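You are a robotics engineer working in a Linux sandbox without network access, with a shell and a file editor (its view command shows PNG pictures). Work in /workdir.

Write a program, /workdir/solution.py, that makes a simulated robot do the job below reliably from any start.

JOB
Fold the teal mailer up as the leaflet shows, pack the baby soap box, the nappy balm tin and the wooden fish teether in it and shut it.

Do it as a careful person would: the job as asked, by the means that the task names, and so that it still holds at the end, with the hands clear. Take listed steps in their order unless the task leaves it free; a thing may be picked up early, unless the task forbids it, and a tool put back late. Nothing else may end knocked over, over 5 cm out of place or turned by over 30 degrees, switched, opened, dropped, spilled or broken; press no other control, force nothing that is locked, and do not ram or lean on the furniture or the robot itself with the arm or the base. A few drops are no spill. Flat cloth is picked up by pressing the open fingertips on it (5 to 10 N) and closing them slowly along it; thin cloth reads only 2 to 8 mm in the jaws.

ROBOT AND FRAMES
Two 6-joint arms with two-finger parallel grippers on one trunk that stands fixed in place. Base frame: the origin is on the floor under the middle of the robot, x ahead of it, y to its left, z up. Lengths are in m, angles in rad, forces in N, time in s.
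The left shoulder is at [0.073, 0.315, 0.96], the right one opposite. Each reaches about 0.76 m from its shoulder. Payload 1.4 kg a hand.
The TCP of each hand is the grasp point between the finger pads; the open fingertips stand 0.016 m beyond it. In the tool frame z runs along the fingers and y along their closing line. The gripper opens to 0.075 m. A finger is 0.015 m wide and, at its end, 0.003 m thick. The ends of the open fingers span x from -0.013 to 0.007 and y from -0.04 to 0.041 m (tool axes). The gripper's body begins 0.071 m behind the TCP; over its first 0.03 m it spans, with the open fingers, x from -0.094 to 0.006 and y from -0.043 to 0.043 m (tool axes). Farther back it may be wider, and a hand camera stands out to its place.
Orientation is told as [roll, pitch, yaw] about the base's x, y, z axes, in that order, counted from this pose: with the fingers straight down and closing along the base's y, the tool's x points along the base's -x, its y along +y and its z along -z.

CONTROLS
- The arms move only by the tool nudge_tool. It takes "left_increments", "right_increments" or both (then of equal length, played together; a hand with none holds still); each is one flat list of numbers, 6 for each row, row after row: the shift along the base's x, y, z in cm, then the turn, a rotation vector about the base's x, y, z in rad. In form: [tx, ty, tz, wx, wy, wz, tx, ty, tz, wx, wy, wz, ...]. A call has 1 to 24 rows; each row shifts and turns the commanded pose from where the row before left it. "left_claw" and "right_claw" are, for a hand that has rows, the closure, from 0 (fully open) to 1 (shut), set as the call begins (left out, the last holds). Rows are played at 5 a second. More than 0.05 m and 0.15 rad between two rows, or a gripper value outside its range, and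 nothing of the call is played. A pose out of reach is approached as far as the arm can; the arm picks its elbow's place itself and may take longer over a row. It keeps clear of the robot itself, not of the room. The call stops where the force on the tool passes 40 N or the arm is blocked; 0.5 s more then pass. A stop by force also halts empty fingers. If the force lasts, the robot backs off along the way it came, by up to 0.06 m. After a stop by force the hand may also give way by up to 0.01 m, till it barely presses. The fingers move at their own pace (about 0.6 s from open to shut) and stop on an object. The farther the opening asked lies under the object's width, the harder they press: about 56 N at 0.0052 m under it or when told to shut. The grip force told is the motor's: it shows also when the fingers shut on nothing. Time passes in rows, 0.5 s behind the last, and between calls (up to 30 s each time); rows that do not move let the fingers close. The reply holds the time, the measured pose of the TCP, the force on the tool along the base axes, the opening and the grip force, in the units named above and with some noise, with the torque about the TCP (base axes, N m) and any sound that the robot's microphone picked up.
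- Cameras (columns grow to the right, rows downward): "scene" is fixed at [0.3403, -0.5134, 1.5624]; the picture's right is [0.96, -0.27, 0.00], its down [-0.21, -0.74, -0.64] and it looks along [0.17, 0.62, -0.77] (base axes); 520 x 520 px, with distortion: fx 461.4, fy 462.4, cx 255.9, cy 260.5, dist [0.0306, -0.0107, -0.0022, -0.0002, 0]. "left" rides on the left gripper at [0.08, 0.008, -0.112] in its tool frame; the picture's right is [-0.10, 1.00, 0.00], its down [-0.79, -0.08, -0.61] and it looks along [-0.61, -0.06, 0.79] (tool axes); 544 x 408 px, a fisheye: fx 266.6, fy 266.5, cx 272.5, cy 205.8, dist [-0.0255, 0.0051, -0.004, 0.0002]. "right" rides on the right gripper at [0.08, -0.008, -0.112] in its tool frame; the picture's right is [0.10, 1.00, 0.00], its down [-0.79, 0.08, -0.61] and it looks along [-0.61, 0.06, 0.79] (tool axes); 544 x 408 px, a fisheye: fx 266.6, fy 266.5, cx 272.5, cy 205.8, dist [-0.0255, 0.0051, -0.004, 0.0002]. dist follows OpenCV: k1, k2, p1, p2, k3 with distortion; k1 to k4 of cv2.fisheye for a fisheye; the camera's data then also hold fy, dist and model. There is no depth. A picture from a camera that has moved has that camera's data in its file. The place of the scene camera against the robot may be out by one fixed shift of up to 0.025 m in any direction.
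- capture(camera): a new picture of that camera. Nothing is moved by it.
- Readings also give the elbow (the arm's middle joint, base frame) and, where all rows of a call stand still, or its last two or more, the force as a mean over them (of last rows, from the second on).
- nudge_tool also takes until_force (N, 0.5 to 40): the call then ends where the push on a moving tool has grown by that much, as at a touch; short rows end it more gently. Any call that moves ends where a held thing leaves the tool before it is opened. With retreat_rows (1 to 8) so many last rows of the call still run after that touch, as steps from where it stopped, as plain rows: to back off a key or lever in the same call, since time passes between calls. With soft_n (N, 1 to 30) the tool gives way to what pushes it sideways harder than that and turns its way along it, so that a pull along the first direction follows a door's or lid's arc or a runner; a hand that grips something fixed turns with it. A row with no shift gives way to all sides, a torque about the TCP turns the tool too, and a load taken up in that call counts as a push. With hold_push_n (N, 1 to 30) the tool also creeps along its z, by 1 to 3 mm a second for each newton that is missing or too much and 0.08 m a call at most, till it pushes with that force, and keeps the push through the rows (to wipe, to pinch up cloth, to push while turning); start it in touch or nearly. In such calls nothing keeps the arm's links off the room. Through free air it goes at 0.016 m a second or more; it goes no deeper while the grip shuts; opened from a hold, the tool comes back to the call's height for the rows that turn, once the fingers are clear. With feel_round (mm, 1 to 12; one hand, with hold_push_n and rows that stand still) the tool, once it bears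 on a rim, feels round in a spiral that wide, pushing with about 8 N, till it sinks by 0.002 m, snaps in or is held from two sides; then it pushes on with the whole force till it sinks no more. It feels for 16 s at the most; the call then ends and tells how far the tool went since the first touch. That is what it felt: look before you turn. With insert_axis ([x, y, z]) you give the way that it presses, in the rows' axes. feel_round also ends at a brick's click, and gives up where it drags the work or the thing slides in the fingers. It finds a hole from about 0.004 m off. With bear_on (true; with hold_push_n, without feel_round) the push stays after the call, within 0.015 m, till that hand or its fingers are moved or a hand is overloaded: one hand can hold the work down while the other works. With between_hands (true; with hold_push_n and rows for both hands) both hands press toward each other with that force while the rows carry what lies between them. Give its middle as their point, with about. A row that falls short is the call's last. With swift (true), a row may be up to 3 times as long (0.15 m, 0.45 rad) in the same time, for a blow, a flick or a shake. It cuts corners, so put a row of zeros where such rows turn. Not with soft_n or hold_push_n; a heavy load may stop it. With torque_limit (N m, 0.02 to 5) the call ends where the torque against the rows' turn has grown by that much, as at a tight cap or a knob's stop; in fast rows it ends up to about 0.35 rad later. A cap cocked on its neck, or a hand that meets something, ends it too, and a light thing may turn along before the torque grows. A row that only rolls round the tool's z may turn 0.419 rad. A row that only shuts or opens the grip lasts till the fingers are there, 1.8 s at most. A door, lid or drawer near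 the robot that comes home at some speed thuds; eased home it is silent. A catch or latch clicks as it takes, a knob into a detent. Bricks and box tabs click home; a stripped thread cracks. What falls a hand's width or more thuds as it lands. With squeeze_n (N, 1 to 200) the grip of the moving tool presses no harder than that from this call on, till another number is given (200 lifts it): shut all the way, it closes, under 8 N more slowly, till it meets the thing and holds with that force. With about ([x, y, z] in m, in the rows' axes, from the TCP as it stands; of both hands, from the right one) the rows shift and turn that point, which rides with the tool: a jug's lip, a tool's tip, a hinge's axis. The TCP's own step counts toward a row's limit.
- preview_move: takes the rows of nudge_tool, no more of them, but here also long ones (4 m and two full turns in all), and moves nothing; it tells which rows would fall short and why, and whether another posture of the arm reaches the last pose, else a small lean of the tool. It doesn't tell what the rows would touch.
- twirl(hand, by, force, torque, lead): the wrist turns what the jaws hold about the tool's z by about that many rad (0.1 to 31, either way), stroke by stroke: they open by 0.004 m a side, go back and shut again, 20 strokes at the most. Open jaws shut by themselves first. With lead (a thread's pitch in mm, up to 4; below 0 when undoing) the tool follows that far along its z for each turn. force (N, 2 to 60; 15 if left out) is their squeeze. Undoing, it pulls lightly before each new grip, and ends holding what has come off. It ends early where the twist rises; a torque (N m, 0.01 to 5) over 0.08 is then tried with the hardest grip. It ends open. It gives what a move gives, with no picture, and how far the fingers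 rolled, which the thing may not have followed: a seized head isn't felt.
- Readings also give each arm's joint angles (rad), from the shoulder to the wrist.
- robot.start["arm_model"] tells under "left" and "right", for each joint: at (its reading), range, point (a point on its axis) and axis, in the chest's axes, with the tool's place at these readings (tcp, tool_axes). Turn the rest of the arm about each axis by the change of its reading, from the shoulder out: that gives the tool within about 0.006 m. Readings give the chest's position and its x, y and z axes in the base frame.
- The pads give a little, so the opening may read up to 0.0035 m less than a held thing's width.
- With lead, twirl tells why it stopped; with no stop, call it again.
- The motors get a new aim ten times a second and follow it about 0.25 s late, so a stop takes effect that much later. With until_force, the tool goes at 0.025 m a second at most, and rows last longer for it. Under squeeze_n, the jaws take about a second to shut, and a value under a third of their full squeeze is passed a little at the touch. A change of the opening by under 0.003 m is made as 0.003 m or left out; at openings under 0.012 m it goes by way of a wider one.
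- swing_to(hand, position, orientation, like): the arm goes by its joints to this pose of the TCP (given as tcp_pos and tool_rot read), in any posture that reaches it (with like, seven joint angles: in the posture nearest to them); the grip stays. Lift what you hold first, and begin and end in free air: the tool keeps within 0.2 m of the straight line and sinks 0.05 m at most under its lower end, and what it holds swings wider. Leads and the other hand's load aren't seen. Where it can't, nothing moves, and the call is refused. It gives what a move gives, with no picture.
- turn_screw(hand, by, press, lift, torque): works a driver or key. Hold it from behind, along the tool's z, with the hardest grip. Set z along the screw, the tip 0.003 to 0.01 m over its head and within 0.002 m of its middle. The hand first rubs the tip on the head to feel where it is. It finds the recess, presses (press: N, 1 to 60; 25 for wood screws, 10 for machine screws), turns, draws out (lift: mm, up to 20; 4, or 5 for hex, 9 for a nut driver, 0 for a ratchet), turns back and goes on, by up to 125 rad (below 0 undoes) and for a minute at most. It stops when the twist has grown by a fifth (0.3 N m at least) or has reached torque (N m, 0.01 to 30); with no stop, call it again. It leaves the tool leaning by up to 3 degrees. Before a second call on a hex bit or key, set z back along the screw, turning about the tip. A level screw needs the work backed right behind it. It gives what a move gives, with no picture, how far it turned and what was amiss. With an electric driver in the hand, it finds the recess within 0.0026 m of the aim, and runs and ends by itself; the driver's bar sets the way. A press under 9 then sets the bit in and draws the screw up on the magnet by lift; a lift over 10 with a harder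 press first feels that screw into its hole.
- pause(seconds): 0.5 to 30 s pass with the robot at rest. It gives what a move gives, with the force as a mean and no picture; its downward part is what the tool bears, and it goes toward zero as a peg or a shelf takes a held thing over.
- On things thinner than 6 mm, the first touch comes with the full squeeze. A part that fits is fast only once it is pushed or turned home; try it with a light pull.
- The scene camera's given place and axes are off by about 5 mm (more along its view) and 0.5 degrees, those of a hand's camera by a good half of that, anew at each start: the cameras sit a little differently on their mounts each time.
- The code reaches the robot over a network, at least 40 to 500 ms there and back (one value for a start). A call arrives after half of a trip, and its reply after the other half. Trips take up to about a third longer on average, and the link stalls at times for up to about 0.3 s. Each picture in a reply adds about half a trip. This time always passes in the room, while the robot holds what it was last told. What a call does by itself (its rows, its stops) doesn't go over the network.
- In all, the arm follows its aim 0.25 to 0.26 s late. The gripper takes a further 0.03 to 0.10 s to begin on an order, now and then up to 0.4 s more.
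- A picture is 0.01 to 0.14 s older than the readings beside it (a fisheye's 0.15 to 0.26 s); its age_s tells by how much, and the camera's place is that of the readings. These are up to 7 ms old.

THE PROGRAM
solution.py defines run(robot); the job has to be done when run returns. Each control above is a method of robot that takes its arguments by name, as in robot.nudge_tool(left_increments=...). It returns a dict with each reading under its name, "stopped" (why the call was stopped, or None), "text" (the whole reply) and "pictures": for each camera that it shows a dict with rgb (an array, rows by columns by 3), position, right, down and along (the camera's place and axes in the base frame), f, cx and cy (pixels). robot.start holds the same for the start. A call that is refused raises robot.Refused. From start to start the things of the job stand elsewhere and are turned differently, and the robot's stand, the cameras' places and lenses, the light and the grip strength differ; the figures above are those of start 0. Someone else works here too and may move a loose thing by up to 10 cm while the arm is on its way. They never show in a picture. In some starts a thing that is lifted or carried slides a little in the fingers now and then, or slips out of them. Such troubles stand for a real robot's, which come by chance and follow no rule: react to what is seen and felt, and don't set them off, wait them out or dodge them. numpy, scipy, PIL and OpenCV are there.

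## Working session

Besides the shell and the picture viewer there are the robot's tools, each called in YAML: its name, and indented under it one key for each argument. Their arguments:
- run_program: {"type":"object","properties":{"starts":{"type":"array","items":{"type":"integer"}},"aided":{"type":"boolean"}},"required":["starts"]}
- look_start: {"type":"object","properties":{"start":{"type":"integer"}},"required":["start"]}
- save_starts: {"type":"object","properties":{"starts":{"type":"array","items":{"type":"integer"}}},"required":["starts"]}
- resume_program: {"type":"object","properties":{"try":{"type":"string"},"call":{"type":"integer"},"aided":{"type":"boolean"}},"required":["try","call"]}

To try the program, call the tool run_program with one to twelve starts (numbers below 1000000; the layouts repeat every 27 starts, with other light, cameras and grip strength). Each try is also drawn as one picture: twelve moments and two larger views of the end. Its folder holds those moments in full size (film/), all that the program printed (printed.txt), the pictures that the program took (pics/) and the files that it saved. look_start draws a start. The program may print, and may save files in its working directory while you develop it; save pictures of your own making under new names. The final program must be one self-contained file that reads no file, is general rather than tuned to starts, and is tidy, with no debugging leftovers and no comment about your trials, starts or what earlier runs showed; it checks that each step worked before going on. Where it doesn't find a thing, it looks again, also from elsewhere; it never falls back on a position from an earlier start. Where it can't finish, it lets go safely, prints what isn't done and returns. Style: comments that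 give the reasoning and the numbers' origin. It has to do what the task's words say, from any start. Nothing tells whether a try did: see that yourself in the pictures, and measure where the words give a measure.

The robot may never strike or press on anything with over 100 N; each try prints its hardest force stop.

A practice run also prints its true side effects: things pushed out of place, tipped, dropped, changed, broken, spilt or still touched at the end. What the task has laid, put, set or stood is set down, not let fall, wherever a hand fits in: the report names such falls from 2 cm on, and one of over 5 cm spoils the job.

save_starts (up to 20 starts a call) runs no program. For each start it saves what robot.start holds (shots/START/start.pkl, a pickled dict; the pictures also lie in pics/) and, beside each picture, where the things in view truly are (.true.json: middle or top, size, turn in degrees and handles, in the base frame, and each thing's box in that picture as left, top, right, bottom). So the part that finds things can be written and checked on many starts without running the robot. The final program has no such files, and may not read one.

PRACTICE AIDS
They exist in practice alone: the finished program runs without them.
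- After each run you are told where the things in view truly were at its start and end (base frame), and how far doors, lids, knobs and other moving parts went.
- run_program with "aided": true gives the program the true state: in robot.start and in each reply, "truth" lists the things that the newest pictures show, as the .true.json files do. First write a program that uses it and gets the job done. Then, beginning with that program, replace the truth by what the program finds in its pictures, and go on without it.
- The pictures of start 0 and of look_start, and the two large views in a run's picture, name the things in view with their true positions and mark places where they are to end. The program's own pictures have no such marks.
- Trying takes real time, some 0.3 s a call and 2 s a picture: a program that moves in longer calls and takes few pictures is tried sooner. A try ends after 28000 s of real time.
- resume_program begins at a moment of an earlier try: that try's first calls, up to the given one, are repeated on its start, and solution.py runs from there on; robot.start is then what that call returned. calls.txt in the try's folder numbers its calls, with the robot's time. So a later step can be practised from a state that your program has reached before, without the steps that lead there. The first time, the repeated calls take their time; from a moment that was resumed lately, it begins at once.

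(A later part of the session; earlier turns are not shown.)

```bash
cd /workdir && wc -l src/*.py && cat src/p6_fold.py
```

```text
   143 src/dev.py
   116 src/p0_head.py
   109 src/p1_mailer.py
   101 src/p2_arm.py
   239 src/p3_view.py
    77 src/p3b_things.py
    56 src/p3c_calibration.py
   296 src/p4_hand.py
   290 src/p5_table.py
   350 src/p6_fold.py
    87 src/p7_pack.py
   193 src/p8_close.py
    74 src/p9_run.py
     2 src/x_all.py
    23 src/x_cal.py
     2 src/x_e.py
     3 src/x_p.py
     3 src/x_r.py
    13 src/x_t.py
     2 src/x_w.py
  2179 total
# ----------------------------------------------------------------------------------- folding
# A crease springs back by 13 degrees and by two fifths of the rest, so each is folded far beyond
# its place, or else held there by the next panel.

OVERVIEW = pose((160, -50, 180), -90, 5)  # sees the whole mailer, from beside the raised lid
WORKPLACE = on_table(410, 0, -90)  # for the mailer, once its walls stand
BY_THE_WING = pose((180, 110, 100), -90, 10, 10)


def look(rig, hand, spreads, M=OVERVIEW, slide=8, guesses=({},)):
    """Measure the mailer's place and the creases named in `spreads` from the pose M.

    `guesses` are the states that it may be in, each as the angles that differ from those known.
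    """
    if M is not None:
        hand.fly(M)
    view = rig.view(hand)
    fit = max((measure(view, rig.box, {**rig.angles, **guess}, spreads, slide) for guess in guesses),
              key=lambda fit: fit.score)
    if not fit.good(0.5):
        raise Failed('the mailer does not look as it should')
    rig.box, rig.angles = fit.box, fit.angles
    return fit


def by_wing(angle, radius, level, side):
    """Shut fingertips on a circle round the crease of the flat lid's wing."""
    return pose((92.3, 172, level) + ry(-angle) @ (radius, 0, 0), -90, 17, side)


def lift_wing(rig):
    """Raise a lid wing, which is short enough to be rubbed up, as a handle for the back wall."""
    hand = rig.right
    look(rig, hand, {'wing right': 10})
    rig.left.press_on(pose((-10, 165, 4), -20, 40), 20)
    # Pressed against the cut edge, 49 mm from the crease, the fingertips take it up by friction.
    hand.fly(by_wing(0, 58, 40, 12), jaws=0)
    level = hand.touch(by_wing(0, 58, 0, 12), 3)[2, 3]
    hand.move((by_wing(0, 47, level, 12), (-3, 0, -3)), step=3)
    edge = hand.tip()[0] - 92.3
    hand.move((by_wing(0, edge, level, 12), (-10, 0, -2)))
    hand.move(*[(by_wing(a, edge, level, 12), ry(-a) @ (-10, 0, 0)) for a in range(7, 43, 7)], step=3)
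    hand.move(by_wing(42, edge + 10, level, 12), by_wing(42, edge + 14, level + 20, 12), step=6)
    # That leaves a gap under it, for a leaning hand to go in and sweep it over.
    hand.travel(by_wing(30, 70, 0, 45))
    level = hand.touch(by_wing(0, 57, 0, 45), 2)[2, 3]
    hand.move((by_wing(0, 44, level, 45), (0, 0, -1)), step=4)
    hand.move(*[by_wing(a, r, level, 45) for a, r in ((15, 41), (30, 39), (50, 37), (98, 36))], step=5)
    hand.move(*[by_wing(a, r, level, 45) for a, r in ((70, 36), (40, 38), (35, 70))], step=8)
    rig.angles['wing right'] = 48
    look(rig, hand, {'wing right': 20}, BY_THE_WING)
    if rig.angles['wing right'] < 30:
        raise Failed('the lid wing has not come up')


def on_wing(back, lid, wing, lean, out=0):
    """A fork on the wing, its tips 20 mm from the crease; `lean` swings the hand in its plane."""
    grip = pose((124.3 + out, 168, 0), -90, lean, 90)
    return panel('wing right', back, lid, wing) @ backed(grip, -12)


# Back wall, lid, wing and lean on the way over: the lid trails, as its crease bends under the pull.
OVER_THE_BACK = [(18, -3, 44, 17), (38, -12, 40, 14), (58, -24, 34, 5), (80, -35, 26, -8),
                 (100, -42, 16, -18), (120, -47, 6, -24), (140, -52, -4, -28),
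                 (155, -58, -12, -28), (168, -66, -16, -28), (176, -72, -16, -28)]


def raise_back(rig):
    """Pull the lid by its wing right over the floor, which leaves the back wall standing."""
    hand = rig.right
    rig.left.press_on(pose((20, -38, 4), 0, 15, -45), 22)
    look(rig, hand, {'wing right': 8, **dict.fromkeys(rig.angles, 8)}, BY_THE_WING, slide=4)
    back, lid, wing = [rig.angles.get(name, 0) for name in ('back', 'lid', 'wing right')]
    keys = [key for key in OVER_THE_BACK if key[0] > back + 10]
    hand.fly(on_wing(back, lid, wing, keys[0][3], 45), jaws=20)
    hand.move(on_wing(back, lid, wing, keys[0][3]), step=6)
    hand.pinch('lid wing')
    push, aside = FREE, 0
    for key in keys + keys[-1:]:
        rig.angles.update(back=max(back, key[0] / 2), lid=key[1] / 2)  # if it were let go here
        push = hand.follow(shift(on_wing(*key), aside, 0, 0), push * (0, 1, 1), most=24)
        # Along the crease the hand gives way, or it would drag the blank from under the other.
        aside += 0.25 * hand.force()[0] * (abs(hand.force()[0]) > 3)
        if not hand.holds_card():
            raise Failed('the lid wing slipped out of the fingers')
    hand.move((shift(on_wing(150, -58, -10, -26), aside, 0, 0), push / 3),
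              shift(on_wing(120, -44, 5, -22), aside, 0, 0), on_wing(100, -36, 25, -14),
              on_wing(90, -33, 45, -5))
    hand.withdraw(25, 45)
    rig.angles.update({'back': 85, 'lid': -25, 'wing right': 10,
                       'back ear right': -40, 'back ear left': -40})
    look(rig, hand, {'back': 10, 'lid': 10, 'wing right': 15, 'back ear right': 20, 'back ear left': 20})
    if rig.angles['back'] < 74:
        raise Failed('the back wall does not stand')


def on_front(front, height=36):
    """A fork on the front wall, `height` from its crease, leaning out to the hand's own side."""
    return panel('front', front) @ pose((45, -54 - height, 0), 0, 30, -90)


def tipped(angle, v):
    """The mailer tipped backwards over the line at v on the table."""
    return about((0, v, 0), rx(-angle))


def lift_front(rig, hand, tipper):
    """Tip the mailer by its lid, take the front wall as it comes off the table, and stand it up."""
    front = rig.angles['front']
    hand.fly(pose((190, -30, 190), 0, 25, -20), jaws=64)
    on_lid = apply(panel('lid', rig.angles['back'], rig.angles['lid']), [(0, 190, 45), (0, 190, 3)])
    tipper.move(shift(tipper.goal(), 0, 0, 12))
    tipper.travel(pose((0, 10, 90), 0, 15, -45), pose(on_lid[0], 0, 15, -45))
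    # The back ears stand out behind the wall, so the mailer rolls over a line 30 mm behind it.
    # Of the fingers' 55 degrees, about 15 go into the creases.
    tipper.move(*[pose(apply(tipped(a, 85), on_lid[1]), 0, 15 + a / 5.5, a / 2.2 - 45)
                  for a in range(0, 56, 11)], step=8)
    angles = {**rig.angles, 'back': rig.angles['back'] - 9, 'lid': rig.angles['lid'] - 5,
              'back ear right': -25, 'back ear left': -25}
    view, spreads = rig.view(hand), {'back': 5, 'lid': 5, 'back ear right': 10, 'back ear left': 10}
    fit = max((Fit(view, shift(rig.box @ tipped(a, 85), slid, 0, 0), angles, spreads, 1e-3, (8, 3))
               for a in (30, 38, 46) for slid in (0, 12)), key=lambda fit: fit.score)
    if not fit.good(0.6):
        raise Failed('the mailer is not tipped as it should be')
    mailer = inverse(rig.box) @ fit.error @ fit.box
    hand.travel(mailer @ on_front(front, 92))
    hand.move(mailer @ on_front(front, 33))
    hand.pinch('front wall')
    tipper.move(backed(tipper.goal(), 50), step=12)
    tipper.travel(pose((200, 30, 200), -20, 20, -20))
    rig.box, rig.angles = WORKPLACE, {**angles, 'front': 60, 'back': 79, 'lid': -28}
    hand.move(*[shift(tipped(tilt, 54) @ on_front(max(front, angle)), 0, 0, z) for tilt, angle, z in
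                ((45, 0, 25), (35, 25, 20), (22, 55, 12), (8, 80, 8), (0, 90, 12))])


def raise_front(rig):
    """Fold the front wall beyond upright, and go on holding it."""
    hand = rig.right
    look(rig, hand, {'front': 10, 'back': 5, 'lid': 5})
    if rig.angles['front'] < 45:
        lift_front(rig, hand, rig.left)
    else:
        hold_front(rig, hand)
    height = hand.touch(on_front(90), 8)[2, 3] - HALF
    hand.move((on_front(105, height), (0, 2, -8)), (on_front(118, height), (0, 4, -8)), step=6)
    hand.move((on_front(90, height), (0, 0, -10)))
    rig.angles['front'] = 89
    look(rig, rig.left, {'front': 5, 'back': 8, 'lid': 8, 'wing right': 8, 'back ear right': 15,
                         'back ear left': 15}, slide=12)
    if not hand.holds_card() or rig.angles['front'] < 75:
        raise Failed('the front wall does not stand')


def astray(rig):
    return norm((rig.box - WORKPLACE)[:3, 3]) > 30 or abs(wrap(yaw_of(rig.box) + 90)) > 12


def hold_front(rig, hand):
    """Take the front wall and press it down, so that the other hand can work on the far side."""
    if hand.holds_card():
        return
    other = rig.other(hand)
    if other.holds_card():
        other.withdraw(24, 50)
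    other.rest()
    look(rig, hand, {'front': 5, 'back': 5, 'lid': 5})
    hand.fly(on_front(rig.angles['front'], 95), jaws=30)
    hand.move(on_front(rig.angles['front']))
    hand.pinch('front wall')
    if astray(rig):  # the next move then takes the mailer along
        rig.box = WORKPLACE
        hand.move(shift(on_front(89), 0, 0, 3), step=6)
    hand.touch(on_front(89), 10)
    rig.angles['front'] = 89


def bring_back(rig, hand):
    """Slide a mailer that has strayed to where it is in reach, unless the lid bars the way."""
    if astray(rig) and rig.angles['lid'] < 8 and not rig.other(hand).holds_card():
        hold_front(rig, hand)
        hand.withdraw(24, 50)
        look(rig, hand, {'lid': 5}, slide=12)


def by_front_ear(angle, out=36, up=22):
    """Shut fingertips behind the front ear, `out` from its crease and `up` from the floor."""
    point = apply(panel('front ear right', 90, angle), (99.8 + out, -54 - up, -4))
    return pose(point, -90, np.interp(angle, [0, 165], [25, -5]), 45)


def by_back_ear(angle, back, up=24):
    """The same for the back ear; the hand leans more and more to stay clear of the lid."""
    point = apply(panel('back ear right', back, angle), (133.8, 54 + up, -4))
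    turns = [0, 45, 90, 135, 165]
    return pose(point, -90, np.interp(angle, turns, [0, 10, 25, 40, 45]),
                np.interp(angle, turns, [48, 46, 40, 25, 20]))


def behind_back(angle):
    """Shut fingertips behind the back wall, coming in from the side under the lid."""
    return pose(apply(panel('back', angle), (85, 100, -4)), -90, 0, 60)


def fold_ears(rig, hand):
    """Sweep each ear flat against its wall, from where it springs back to a right angle."""
    side = hand.side
    hold_front(rig, rig.other(hand))
    look(rig, hand, {'front': 3, 'back': 5, 'lid': 5, 'back ear' + side: 15})
    back = max(80, rig.angles['back'])
    hand.fly(shift(by_front_ear(-25), 20, 0, 70), jaws=0)
    hand.move(by_front_ear(-25), step=15)
    hand.move(*map(by_front_ear, np.linspace(0, 172, 9)))
    hand.move(*map(by_front_ear, (130, 100, 75)), shift(by_front_ear(70), 20, 0, 60), step=15)
    behind = by_back_ear(-45, back, 26)
    hand.travel(pose((180, 40, 80), -90, 5, 45), shift(behind, 40, 15, 30))
    if rig.angles['back'] < 86:
        hand.move(pose((150, 110, 45), -90, 0, 60), pose((85, 100, 40), -90, 0, 60), step=15)
        hand.move(*map(behind_back, (70, 90, PRE)), step=6)
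        hand.move(*map(behind_back, (90, 65)), step=8)
        hand.move(pose((85, 95, 42), -90, 0, 60), pose((150, 105, 45), -90, 0, 55), step=15)
        back = 88
        behind = by_back_ear(-45, back, 26)
    hand.move(behind, step=15)
    hand.move(*[by_back_ear(a, min(88, back + 4)) for a in np.linspace(-25, 172, 11)],
              (by_back_ear(172, min(88, back + 4)), (0, 2 * (back > 86), 0)))
    hand.move(*[by_back_ear(a, back) for a in (130, 100, 70)], step=15)
    if back < 86:  # the wall has been pushed over a little: set it up again from behind
        hand.move(*[pose(p, -90, 0, 60) for p in ((135, 45, 40), (135, 85, 40), (85, 83, 45))], step=15)
        hand.move(pose((85, 62, 46), -90, 0, 60), (pose((85, 58, 46), -90, 0, 60), (0, -3, 0)), step=6)
        hand.move(pose((85, 74, 45), -90, 0, 60), step=3)
        hand.move(pose((140, 78, 55), -90, 0, 60), step=15)
    # An ear that the hand has brushed outwards would stop the side wall from rising.
    hand.move(pose((160, 10, 55), -90, 10, 45), by_front_ear(30, 28, 32), step=15)
    hand.move(by_front_ear(80, 28, 32), by_front_ear(115, 28, 32))
    hand.move(by_front_ear(70, 28, 32), pose((160, -30, 70), -90, 10, 40))
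    rig.angles.update({'front ear' + side: 86, 'back ear' + side: 84})
    look(rig, hand, {'front': 3, 'back': 5, 'lid': 5, 'front ear' + side: 10, 'back ear' + side: 10},
         pose((170, -20, 110), -90, 10, 20))
    if min(rig.angles['front ear' + side], rig.angles['back ear' + side]) < 60:
        raise Failed('a%s ear has not stayed folded' % side)


# A rolled side wall's outer, top and inner crease: sprung open, stuck on its tabs, and locked.
SPRUNG, STUCK, LOCKED = (52, 50, 55), (90, 70, 107), (90, 90, 90)


def side_wall(side, outer, top, inner):
    return {'outer' + side: outer, 'top' + side: top, 'inner' + side: inner}


def by_inner_wall(outer, top, inner, side, jaws=0, out=38):
    """The inboard fingertip on the inner wall's back, `out` from its crease."""
    point = apply(panel('inner right', outer, top, inner), (168.1 + out, -10, -3))
    R = attitude(-90, 15, side)
    return at(point + R[:, 1] * np.sign(R[0, 1]) * jaws / 2, R)


def raise_side(rig, hand):
    """Lift the side wall, stand it against the ears and bend its upper half in over them."""
    holder, side = rig.other(hand), hand.side
    held = at(holder.tip(), holder.goal()[:3, :3])

    def rolled(angle, press):
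        return about((105, 0, 0), ry(angle)) @ held, (0, 0, -press)

    # Rolling the mailer by 8 degrees, which leaves no fold, lifts this side's end off the table.
    hand.fly(pose((250, -10, 70), -90, 10, 45), jaws=0)
    hand.move(pose((242, -10, 7), -90, 10, 45))
    holder.move(rolled(4, 10), rolled(8, 10))
    hand.move(pose((208, -10, 7), -90, 10, 45), pose((208, -10, 17), -90, 10, 45))
    holder.move(rolled(4, 10), rolled(0, 18))
    rig.box = shift(rig.box, *holder.axes() @ ((holder.tip() - held[:3, 3]) * (1, 1, 0)))
    hand.move(by_inner_wall(25, 0, 0, 45), by_inner_wall(40, 0, 0, 40))
    # The inboard finger folds, and the outboard one keeps the outer wall from bulging.
    hand.move(by_inner_wall(55, 0, 0, 30, 44), jaws=44, step=7)
    hand.move(by_inner_wall(75, 0, 0, 25, 44), by_inner_wall(92, 0, 0, 20, 44))
    rig.angles.update({**side_wall(side, 87, 7, 6), 'front ear' + side: 89, 'back ear' + side: 89})
    look(rig, hand, {'front': 3, 'back': 3, 'lid': 3, 'outer' + side: 5}, None, slide=5)
    if rig.angles['outer' + side] < 75:
        raise Failed('the%s side wall has not come up' % side)
    hand.move(by_inner_wall(92, 0, 0, 20, 22, 32), jaws=22, step=3)
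    hand.move(*[by_inner_wall(*key, 22, 30) for key in
                ((90, 25, 10, 15), (90, 45, 22, 8), (90, 58, 33, 0))], step=6)
    rig.angles.update(side_wall(side, *SPRUNG))
    # As they open, the inboard finger pulls the wall upright and the outboard one gets past it.
    hand.move(over_side(50, 66, 68), jaws=68, step=2)
    hand.move(over_side(52, 47, 68), step=6)


def over_side(u, z, jaws, side=0):
    """The fingers astride the side wall, with the inboard fingertip at u and z."""
    R = attitude(-90, 18, side)
    return at((u, -10, z) + R[:, 1] * np.sign(R[0, 1]) * jaws / 2, R)


def gather_side(hand):
    """Get the fingers round a side wall that has been rolled before and has sprung open."""
    def by_outer_wall(outer, side, jaws):
        R = attitude(-90, 15, side)
        point = apply(panel('outer right', outer), (141, -10, -2))
        return at(point - R[:, 1] * np.sign(R[0, 1]) * jaws / 2, R)

    hand.fly(backed(by_outer_wall(35, 50, 75), 70), jaws=75)
    hand.move(*[by_outer_wall(*key, 75) for key in ((35, 50), (55, 48), (72, 40), (88, 25))])
    hand.move(by_outer_wall(88, 12, 58), jaws=58, step=5)


def roll_side(rig, hand):
    """Roll the side wall over the ears and squeeze it shut, so that its tabs click home."""
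    side = hand.side
    hold_front(rig, rig.other(hand))
    if rig.angles.get('inner' + side, 0) < 20:
        rig.heard = ''
        raise_side(rig, hand)
    else:
        gather_side(hand)
    # Only a push close to the narrow top strip folds it far enough to press the tabs down later.
    for key in ((64, 55, 48, 12), (80, 62, 31, 25), (88, 65, 20, 38)):
        hand.move(over_side(*key), jaws=key[2], step=4)
    hand.move((over_side(88, 60, 20, 38), (-1, 0, -10)), (over_side(88, 56, 20, 38), (-1, 0, -20)), step=4)
    hand.move(over_side(80, 56, 31, 22), jaws=31, step=4)
    hand.move((over_side(79, 37, 31), (0, 0, -4)), (over_side(75, 14, 31), (0, 0, -2)), step=4)
    # The tabs ride up on the floor, and would jam under a grip above 25 mm or one that bears down.
    hand.move(over_side(82, 17, 23), jaws=23, step=3)
    hand.move(over_side(90, 20, 15), jaws=15, step=3)
    # The squeeze brings them over the slots, but they would skip back as it ends. Rocking makes
    # the pads slip, so that they walk down and drag the tabs in.
    hand.grip(0, squeeze_n=13)
    for _ in range(3):
        M = at(hand.tip(), hand.goal()[:3, :3])
        if 'click' not in rig.heard and M[2, 3] > 8:
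            hand.move((M, (0, 0, -20)), (about(M[:3, 3], rx(18)) @ M, (0, 0, -22)), (M, (0, 0, -22)), step=5)
    hand.relax()
    u, v, _ = hand.tip()
    hand.grip(26, squeeze_n=200)
    hand.move(pose((u, v, 80), -90, 20), step=20)
    # Turned across the top strip, the fingertips are sure to bear on its inner edge.
    hand.move(pose((u - 1, -5, 75), -55, -2), jaws=0)
    M = hand.touch(pose((u - 1, -5, 63), -55, -2), 20)
    if M[2, 3] > 57 and abs(hand.tip()[0] - M[0, 3]) < 6:  # else the wall has sprung open
        hand.move((M, (0, 0, -31)))
    hand.move(shift(M, 0, 0, 30))
    if 'click' not in rig.heard:
        look(rig, hand, {'back': 5, 'lid': 5, **side_wall(side, 4, 4, 4)}, slide=4,
             guesses=[side_wall(side, *state) for state in (SPRUNG, STUCK)])
        raise Failed('the%s side wall has not locked' % side)
    rig.angles.update(side_wall(side, *LOCKED), back=89)
    look(rig, hand, {'back': 5, 'lid': 5})
```

```bash
cd /workdir && cat src/x_e.py && cat src/p9_run.py && cat build.py && cat src/p1_mailer.py
```

```text
ORACLE=False; PEEK_IN=("fold_ears","roll"); TRIES=1; PRE=115; WATCH=[n+s for n in ('outer','top','inner','back ear') for s in(' left',)]+['back']
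def run(robot): staged(robot,until='fold_ears_right')
# ------------------------------------------------------------------------------ the whole job

def set_down(rig):
    """Put what is carried on the table, unless it has slipped out."""
    hand, thing, _ = rig.carried
    if abs(hand.opening() - thing.width) > 12:
        rig.carried = thing.pose = None
        return
    if np.abs(hand.goal()[:2, 3]).max() < 170:  # over the mailer
        hand.rise(CARRY)
        hand.fly(pose((210, -20, CARRY), -90, PACK_LEAN))
    hand.lower(GRIP_LEVEL)
    release(rig)


def let_go(rig):
    """Free both hands and take them clear; a move that fails here doesn't bar the others."""
    if rig.carried:
        with suppress(Failed):
            set_down(rig)
    rig.carried = None
    for hand in sorted(rig.hands, key=lambda hand: -hand.push[2]):  # the one that holds down last
        with suppress(Failed):
            hand.relax()
    for hand in rig.hands:
        with suppress(Failed):
            hand.grip(min(75, hand.opening() + 25), squeeze_n=200)
            hand.move(backed(hand.goal(), 50), step=12)
    for hand in rig.hands:
        with suppress(Failed):
            hand.rise(min(hand.goal()[2, 3] + 30, 200))
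            hand.rest()


def attempt(rig, step, *arguments, tries=5):
    """Do a step; where its checks fail, let go and begin it again."""
    for left in range(tries - 1, -1, -1):
        try:
            return step(rig, *arguments)
        except Failed as why:
            if not left:
                raise
            print('%s: %s; trying again' % (step.__name__, why))
            let_go(rig)


STEPS = [('calibrate the arms', calibrate),
         ('slide the mailer into reach', slide_blank),
         ('lift the lid wing', lift_wing),
         ('raise the back wall', raise_back),
         ('raise the front wall', raise_front),
         ('fold in the left ears', fold_ears, 'left'),
         ('lock the left side wall', roll_side, 'left'),
         ('fold in the right ears', fold_ears, 'right'),
         ('lock the right side wall', roll_side, 'right'),
         ('pack the baby soap box', pack, 'soap'),
         ('pack the nappy balm tin', pack, 'tin'),
         ('pack the wooden fish teether', pack, 'fish'),
         ('fold in the right wing', fold_wing, 'right'),
         ('fold in the left wing', fold_wing, 'left'),
         ('fold the tuck flap', fold_tuck),
         ('shut the lid', shut_lid)]


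def run(robot):
    rig = Rig(robot)
    for done, (_, step, *names) in enumerate(STEPS):
        try:
            attempt(rig, step, *[getattr(rig, name) for name in names])
        except Failed as why:
            let_go(rig)
            print('Stopped, as %s. Not done: %s.' % (why, '; '.join(row[0] for row in STEPS[done:])))
            return
    print('The mailer is folded, packed and shut.')
import sys,glob,os
d=os.path.dirname(os.path.abspath(__file__))
s=''.join(open(f).read() for f in sorted(glob.glob(d+'/src/p*.py'))).rstrip()+'\n'
open(d+'/tools/core.py','w').write(s)
if len(sys.argv)>1 and sys.argv[1]!='core': s+='\n\n'+open(d+'/src/dev.py').read()+'\n'+open(d+'/src/'+sys.argv[1]+'.py').read()
if sys.argv[1:]!=['core']: open(d+'/solution.py','w').write(s)
compile(s,'solution.py','exec'); print(len(s.split('\n')),'lines')
# -------------------------------------------------------------------------------- the mailer

HALF = 1.4  # half the card's thickness; the creases lie in its middle


def cutting_plan():
    """Panels as name: (parent, point on the crease, its axis, outline, the outline's cut edges).

    The sizes are those of the flat blank, measured in rectified pictures. A positive angle folds
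    a panel the way that the leaflet shows.
    """
    def both(half):
        return half + [(-u, v) for u, v in half[::-1]]

    plan = {
        'floor': (None, (0, 0), (1, 0), both([(103.3, -54), (103.3, 54)]), []),
        'front': ('floor', (0, -54), (-1, 0), both([(11.5, -112.6), (99.8, -112.6), (99.8, -54)]),
                  [0, 4]),
        'back': ('floor', (0, 54), (1, 0), both([(99.8, 54), (99.8, 111.9)]), []),
        'lid': ('back', (0, 111.9), (1, 0), both([(92.3, 111.9), (92.3, 216.6)]), []),
        'tuck': ('lid', (0, 216.6), (1, 0),
                 both([(88.5, 216.6), (86.5, 254), (82, 264), (72, 269.7)]), range(7)),
    }
    ear = [(99.8, 57), (146, 57), (150.3, 61), (150.3, 94.3), (126.3, 109.1), (99.8, 110.6)]
    wing = [(92.3, 113.5), (100, 115), (110, 120), (122, 131), (133, 145.3), (141, 159),
            (141, 194), (92.3, 210.2)]
    for s, side in ((1, ' right'), (-1, ' left')):
        for name, parent, outline, cuts in (
                ('front ear', 'front', [(u, -v) for u, v in ear], range(5)),
                ('back ear', 'back', ear, range(5)),
                ('outer', 'floor', [(103.3, -56.1), (161.4, -56.1), (161.4, 56.1), (103.3, 56.1)],
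                 [0, 2]),
                ('top', 'outer' + side, [(161.4, -52), (168.1, -52), (168.1, 52), (161.4, 52)], []),
                ('inner', 'top' + side,
                 [(168.1, -52.1), (224.9, -49.1), (224.9, 49.1), (168.1, 52.1)], range(3)),
                ('wing', 'lid', wing, range(7))):
            plan[name + side] = (parent, (s * outline[0][0], 0), (0, -s),
                                 [(s * u, v) for u, v in outline], cuts)
    return {name: (parent, np.r_[point, 0.0], np.r_[axis, 0.0], np.array(outline, float), cuts)
            for name, (parent, point, axis, outline, cuts) in plan.items()}


PANELS = cutting_plan()
NAMES = list(PANELS)
MIDDLE = (0, 45, 0)  # the flat blank's centre of area
OUTLINE = np.vstack([np.c_[p[3], np.zeros(len(p[3]))] for p in PANELS.values()])


def panel(name, *angles):
    """A panel's frame, given the angles of the creases from the floor out to it."""
    if name == 'floor':
        return at((0, 0, HALF))
    parent, point, axis = PANELS[name][:3]
    return panel(parent, *angles[:-1]) @ about(point, spin(axis, np.radians(angles[-1])))


def panel_frames(angles):
    """For each panel, the transform from the flat blank's coordinates to the mailer's frame."""
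    frames = {'floor': at((0, 0, HALF))}
    for name in NAMES[1:]:
        parent, point, axis = PANELS[name][:3]
        frames[name] = frames[parent] @ about(point, spin(axis, np.radians(angles.get(name, 0))))
    return frames


def carried_by(hinge):
    """Which panels move when this crease is folded."""
    moved = {hinge}
    for name in NAMES:
        if PANELS[name][0] in moved:
            moved.add(name)
    return np.array([name in moved for name in NAMES])


def edge_samples():
    """A point every 5 mm round each panel: its panel, place, outward normal, and if it is cut."""
    rows = []
    for k, (_, _, _, outline, cuts) in enumerate(PANELS.values()):
        for i, (a, b) in enumerate(zip(outline, np.roll(outline, -1, 0))):
            out = np.array([b[1] - a[1], a[0] - b[0]]) / norm(b - a)
            out *= np.sign(out @ (a - outline.mean(0)))
            n = max(1, int(norm(b - a) / 5))
            rows += [(k, np.r_[a + (b - a) * (j + 0.5) / n, 0], np.r_[out, 0], i in cuts)
                     for j in range(n)]
    return [np.array(column) for column in zip(*rows)]


EDGE_PANEL, EDGE_POINT, EDGE_OUT, EDGE_CUT = edge_samples()


def crosses(frames, eye, points, skip=None):
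    """For each point, how far along the sight line from `eye` the first panel is (1 = the point)."""
    first = np.full(len(points), np.inf)
    for k, M in enumerate(frames):
        back = inverse(M)
        o = apply(back, eye)
        d = apply(back, points) - o
        t = -o[2] / np.where(np.abs(d[:, 2]) < 1e-9, 1e-9, d[:, 2])
        outline = PANELS[NAMES[k]][3]
        side = np.roll(outline, -1, 0) - outline
        rel = (o[:2] + t[:, None] * d[:, :2])[:, None] - outline
        area = side[:, 0] * rel[..., 1] - side[:, 1] * rel[..., 0]
        hit = (t > 0) & ((area >= 0).all(1) | (area <= 0).all(1))
        if skip is not None:
            hit &= skip != k
        first = np.where(hit, np.minimum(first, t), first)
    return first
```

```bash
cd /workdir && cat src/p0_head.py src/p4_hand.py
```

```text
"""Fold the teal mailer, pack the soap box, the balm tin and the fish teether, and shut it.

Lengths are in mm, angles in degrees (joints in rad) and forces in N. The mailer's frame has its
origin on the table under the middle of the floor panel, u to the right, v towards the lid, z up.
Every move is written for the right hand; the left hand plays its mirror image.

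The arms read several degrees off and give way by some mm a newton. So they are first calibrated on
the flat blank, the mailer is measured again before each fold, and a push is commanded as a place
plus the force wanted there.
"""
import re
from contextlib import suppress

import cv2
import numpy as np
from scipy.spatial.transform import Rotation

TABLE = 740.0  # usual table height; what is left over goes into the arms' calibration


class Failed(Exception):
    """A step did not have the effect that it should."""


# ---------------------------------------------------------------------------------- geometry

def spin(axis, rad):
    x, y, z = axis
    c, s = np.cos(rad), np.sin(rad)
    k = 1 - c
    return np.array([[c + x * x * k, x * y * k - z * s, x * z * k + y * s],
                     [y * x * k + z * s, c + y * y * k, y * z * k - x * s],
                     [z * x * k - y * s, z * y * k + x * s, c + z * z * k]])


def rx(a):
    return spin((1, 0, 0), np.radians(a))


def ry(a):
    return spin((0, 1, 0), np.radians(a))


def rz(a):
    return spin((0, 0, 1), np.radians(a))


def from_vector(w):
    return Rotation.from_rotvec(np.array(w, float)).as_matrix()


def turn_between(A, B):
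    """Rotation vector that takes the pose A to the pose B."""
    return Rotation.from_matrix(B[:3, :3] @ A[:3, :3].T).as_rotvec()


def at(p=(0, 0, 0), R=np.eye(3)):
    M = np.eye(4)
    M[:3, :3], M[:3, 3] = R, p
    return M


def about(p, R):
    """The turn R about the point p."""
    return at(p - R @ np.array(p, float), R)


def inverse(M):
    return at(-M[:3, :3].T @ M[:3, 3], M[:3, :3].T)


def apply(M, points):
    return np.asarray(points, float) @ M[:3, :3].T + M[:3, 3]


def shift(M, *d):
    return at(M[:3, 3] + d, M[:3, :3])


def backed(M, d):
    """The hand's pose M drawn back along its fingers."""
    return M @ at((0, 0, -d))


def blend(A, B, t):
    return at(A[:3, 3] + t * (B - A)[:3, 3], from_vector(t * turn_between(A, B)) @ A[:3, :3])


def on_table(x, y, yaw):
    return at((x, y, TABLE), rz(yaw))


def yaw_of(M):
    return np.degrees(np.arctan2(M[1, 0], M[0, 0]))


def wrap(a):
    return (a + 180) % 360 - 180


def norm(v):
    return float(np.linalg.norm(v))


def attitude(camera, back=0, side=0):
    """Fingers down and the hand's camera towards the azimuth `camera` (-90 is the robot's side).

    `back` leans the hand's body towards its camera, `side` a quarter turn to the left of that.
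    """
    return rz(camera) @ rx(-side) @ ry(back) @ np.diag([1.0, -1.0, -1.0])


def pose(point, *lean):
    return at(point, attitude(*lean))


# ------------------------------------------------------------------------------------ moving

FREE = np.zeros(3)
ROW = (30, 0.125)  # mm and rad in one row, safely under the robot's limits
HOME = on_table(400, 0, -90)  # where both arms reach all of the mailer
REST = pose((330, -40, 200), -90, 5)  # beside it, out of the other arm's way


class Hand:
    """One hand. Poses are its fingertips', in the mailer's frame, mirrored for the left hand."""

    def __init__(self, rig, name):
        self.rig, self.name, self.side = rig, name, ' ' + name
        self.arm = Arm(rig.robot.start, name)
        self.flip = np.diag([1.0 if name == 'right' else -1.0, 1, 1, 1])
        self.sag = np.zeros(3)  # how far the arm comes to rest from its command
        self.jaws = 75          # the opening last asked for
        self.restart()

    def restart(self):
        """Take the measured pose as the command, as the robot does after a stop."""
        self.command, self.aim, self.push = self.read(), self.place(), FREE

    def read(self):
        reply = self.rig.reply
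        R = Rotation.from_euler('xyz', reply[self.name + '_tool_rot']).as_matrix()
        return at(1000 * np.array(reply[self.name + '_tcp_pos']), R @ np.diag([-1.0, 1, -1]))

    def joints(self):
        return self.arm.solve(self.read() @ TIP)[0]

    def load(self):
        reply = self.rig.reply
        return np.array(reply.get(self.name + '_mean force', reply[self.name + '_wrist_force']))

    def place(self):
        """Where the fingertips truly are, in the base frame."""
        q, load = self.joints(), self.load()
        load = load * np.clip(norm(load) / 3 - 1, 0, 1)  # the first 3 N are joint friction
        return self.arm.truly(q + FLEX * (self.arm.levers(q) @ load))

    def axes(self):
        return (self.rig.box @ self.flip)[:3, :3]

    def to_base(self, M):
        return self.rig.box @ self.flip @ M @ np.diag([1, self.flip[0, 0], 1, 1])

    def to_own(self, M):
        return self.flip @ inverse(self.rig.box) @ M @ np.diag([1, self.flip[0, 0], 1, 1])

    def fixed(self, M):
        """The pose that M would be with the mailer at HOME."""
        return self.flip @ inverse(self.rig.box) @ HOME @ self.flip @ M

    def goal(self):
        return self.to_own(self.aim)

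    def tip(self):
        return self.to_own(self.place())[:3, 3]

    def lag(self):
        return norm(self.goal()[:3, 3] - self.tip())

    def force(self):
        return self.axes().T @ self.load()

    def opening(self):
        return 1000 * self.rig.reply[self.name + '_opening']

    def margin(self, *poses):
        """The least room that these poses leave to the joints' limits and the robot's trunk."""
        room = []
        for M in map(self.to_base, poses):
            corners = apply(M, [(78, 0, -128), (-46, 0, -206), (-92, 0, -96)])
            trunk = np.maximum(corners[:, 0] - 190, corners[:, 2] - 920).min()
            room += [self.arm.solve(inverse(self.arm.stand()) @ M)[1], trunk / 125]
        return min(room)

    def order(self, M, push):
        """The command that brings the fingertips to M (base frame) while they push with `push`.

        At the end of its reach, the hand leans towards the shoulder as far as it has to.
        """
        x, y, _ = M[:3, 3] - self.arm.points[0]
        across = np.array([y, -x, 0]) / np.hypot(x, y)
        for lean in np.radians(range(0, 15)):
            leant = about(M[:3, 3], spin(across, lean)) @ M
            true = self.arm.solve(inverse(self.arm.stand()) @ leant)[0]
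            q = true - self.arm.misreading(true - self.arm.misreading(true))
            q += (1 / STIFFNESS + FLEX) * (self.arm.levers(q) @ push)
            q[-1] = np.clip(q[-1], *self.arm.limits[-1] + (0.03, -0.03))
            command = shift(self.arm.forward(q)[0], *-self.sag)
            miss = norm((self.arm.stand() @ self.arm.forward(true)[0] - M)[:3, 3])
            if self.arm.solve(command)[1] > 0.01 and miss < 10:
                return command @ inverse(TIP)
        raise Failed('a pose is out of the reach of the %s arm' % self.name)

    def plan(self, keys, step):
        """Commands through the keys, each a pose or a (pose, force), `step` mm apart."""
        rows = []
        for key in keys:
            M, push = key if isinstance(key, tuple) else (key, FREE)
            M, push, A = self.to_base(M), self.axes() @ push, self.aim
            n = int(np.ceil(max(1, norm((M - A)[:3, 3]) / step, norm(push - self.push) / 5,
                                norm(turn_between(A, M)) / min(0.12, 0.012 * step))))
            rows += [self.order(blend(A, M, t), self.push + t * (push - self.push))
                     for t in np.arange(1, n + 1) / n]
            self.aim, self.push = M, push
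        return rows

    def move(self, *keys, step=10, jaws=None, **options):
        self.rig.play({self: self.plan(keys, step)}, {self: jaws}, **options)

    def travel(self, *keys, jaws=None):
        """A quick move through free air, which also shows how far the arm sags."""
        self.move(*keys, step=35, jaws=jaws)
        self.sag = self.sag + 0.3 * ((self.read() - self.command)[:3, 3] - self.sag)

    def arc(self, M):
        """The way to M by even joint turns, which stays within reach, kept from dipping."""
        a, b = self.arm.solve(self.aim)[0], self.arm.solve(self.to_base(M))[0]
        n, floor = int(np.abs(b - a).max() / 0.3) + 1, min(self.goal()[2, 3], M[2, 3])
        keys = [self.to_own(self.arm.forward(a + (b - a) * i / n)[0]) for i in range(1, n)]
        return [shift(K, 0, 0, max(0, floor - K[2, 3])) for K in keys] + [M]

    def fly(self, M, jaws=None):
        self.travel(*self.arc(M), jaws=jaws)

    def rise(self, z):
        if self.goal()[2, 3] < z:
            self.move(shift(self.goal(), 0, 0, z - self.goal()[2, 3]), step=20)

    def lower(self, z):
        """Go straight down to the height z in short steps; stay where something bears the hand."""
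        while self.goal()[2, 3] > z + 0.1:
            self.move(shift(self.goal(), 0, 0, -min(11, self.goal()[2, 3] - z)))
            if self.force()[2] > 8:
                return self.relax()

    def rest(self):
        if norm((self.goal() - self.fixed(REST))[:3, 3]) > 20:
            self.rise(130)
            self.fly(self.fixed(REST))

    def grip(self, jaws, **options):
        self.rig.play({self: [self.command]}, {self: jaws}, **options)

    def holds_card(self):
        return self.jaws == 0 and 1.2 < self.opening() < 5

    def pinch(self, what):
        self.grip(0)
        if not self.holds_card():
            raise Failed('the %s hand missed the %s' % (self.name, what))

    def relax(self):
        """Stop pushing, and stay where the fingertips are."""
        self.aim, self.push = self.place(), FREE
        self.move(self.goal())

    def withdraw(self, jaws, distance):
        if self.push.any():
            self.relax()
        self.grip(jaws)
        self.move(backed(self.goal(), distance), step=12)

    def press_on(self, M, press):
        """Hold the card down with shut fingertips."""
        self.rise(M[2, 3] + 30)
        self.fly(shift(M, 0, 0, 30), jaws=0)
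        self.touch(M, press)

    def touch(self, M, press):
        """Step down until the fingers bear near M, press there, and return the pose of the touch."""
        self.move(shift(M, 0, 0, 5))
        idle = min(2, self.force()[2])
        for z in np.arange(2, -14, -2.5):
            self.move(shift(M, 0, 0, z))
            if self.force()[2] > max(7, idle + 6):  # clear of the joints' friction
                break
        M = at(self.tip(), M[:3, :3])
        self.aim, self.push = self.to_base(M), -self.load()
        self.move((M, (0, 0, -press)))
        return M

    def follow(self, M, push, most=14):
        """Go to M against a crease, and return the push that should make up for the lag."""
        self.move((M, push), step=8)
        lag = M[:3, 3] - self.tip()
        levers = self.arm.levers(self.joints()) @ self.axes()
        give = 1000 * levers.T @ (levers * (1 / STIFFNESS + FLEX)[:, None])
        push = push + 0.8 * np.linalg.solve(give + np.eye(3), lag)
        return push * min(1, most / (norm(push) + 1e-9))

    def parts(self, own_camera):
        """The arm as convex parts in the base frame, for masking it in pictures."""
        M, parts = self.place(), hand_parts(self.opening())
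        if own_camera:
            return [apply(M, part) for part in parts]
        parts.append(block((-20, 98), (-22, 22), (-108, -150)))
        cube, joints = block(*[(-42, 42)] * 3), self.arm.forward(self.joints())[1]
        return ([apply(M, part) for part in parts]
                + [np.vstack([a + cube, b + cube]) for a, b in zip(joints[1:], joints[2:])])


class Rig:
    """The robot's two hands and cameras, and what is known of the mailer."""

    def __init__(self, robot):
        self.robot, self.reply = robot, robot.start
        self.box, self.angles = HOME, {}
        self.left, self.right = self.hands = Hand(self, 'left'), Hand(self, 'right')
        self.soap, self.tin, self.fish = self.things = things_to_pack()
        self.calibration = Calibration(self.hands)
        self.carried, self.heard = None, ''

    def other(self, hand):
        return self.left if hand is self.right else self.right

    def call(self, control, **arguments):
        try:
            self.reply = getattr(self.robot, control)(**arguments)
        except self.robot.Refused as refusal:
            raise Failed('the robot refused a move: %s' % refusal)
        self.heard += ' '.join(re.findall(r'heard: (.*)', self.reply['text']))

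    def play(self, paths, jaws, **options):
        """Send the hands' commands as rows of increments, 24 at a time."""
        paths = {hand: list(path) for hand, path in paths.items()}
        while any(paths.values()):
            arguments, sent = {}, {}
            for hand, path in paths.items():
                sent[hand] = rows = [hand.command]
                while path and len(rows) <= 24:
                    A, B = rows[-1], path[0]
                    size = max(norm((B - A)[:3, 3]) / ROW[0], norm(turn_between(A, B)) / ROW[1])
                    rows.append(path.pop(0) if size <= 1 else blend(A, B, 1 / np.ceil(size)))
            for hand, rows in sent.items():
                rows += rows[-1:] * (max(map(len, sent.values())) - len(rows))
                arguments[hand.name + '_increments'] = [
                    float(x) for A, B in zip(rows, rows[1:])
                    for x in np.r_[(B - A)[:3, 3] / 10, turn_between(A, B)]]
                if jaws.get(hand) is not None:
                    hand.jaws = jaws[hand]
                    arguments[hand.name + '_claw'] = float(1 - np.clip(hand.jaws, 0, 75) / 75)
            before = {hand: hand.read() for hand in self.hands}
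            self.call('nudge_tool', **arguments, **options)
            for hand, rows in self.unplayed(sent, before).items():
                paths[hand] = rows + paths.get(hand, [])

    def unplayed(self, sent, before):
        """Note what the last call has made of the commands, and return the rows still to play."""
        text, stopped = self.reply['text'], self.reply['stopped']
        # Card sliding out of the fingers does no harm, but it makes each arm stay where it is. A
        # hand that was only pressing then springs back a little, and has to take up its push again.
        slip = re.search(r'stopped in row (\d+).*held thing left', text)
        if slip and not self.carried:
            left = {}
            for hand in self.hands:
                if hand in sent:
                    left[hand], hand.command = sent[hand][int(slip[1]):], hand.read()
                else:
                    left[hand] = [blend(before[hand], hand.command, t) for t in (0.5, 0.8, 1)]
                    hand.command = before[hand]
            return left
        if stopped:
            for hand in self.hands:
                hand.restart()
            raise Failed('a move was stopped (%s)' % stopped)
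        # A row that falls short ends the call, and only that hand's command changes.
        shorts = re.findall(r'(left|right) hand out of reach.*?row (\d+).*?([\d.]+) m and ([\d.]+) rad', text)
        last = min([int(short[1]) for short in shorts] + [max(map(len, sent.values())) - 1])
        for hand, rows in sent.items():
            hand.command = rows[last]
        for name, _, metres, rad in shorts:
            hand = getattr(self, name)
            hand.command = hand.read()
            if float(metres) > 0.012 or float(rad) > 0.15:
                hand.restart()
                raise Failed('a pose is out of the reach of the %s arm' % name)
        return {hand: rows[last + 1:] for hand, rows in sent.items()}

    def view(self, hand):
        """A picture from this hand at rest, its camera placed by the arm's calibration."""
        self.call('pause', seconds=0.5)  # the picture is up to 0.26 s older than the readings
        picture = self.robot.capture(camera=hand.name)['pictures'][hand.name]
        axes = Rotation.from_matrix(np.c_[picture['right'], picture['down'], picture['along']])
        hand.mount = inverse(hand.read() @ TIP) @ at(1000 * np.array(picture['position']),
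                                                     axes.as_matrix())
        view = View(picture, hand.place() @ hand.mount @ hand.arm.camera())
        for other in self.hands:
            for part in other.parts(other is hand):
                view.hide(part)
        return view
```

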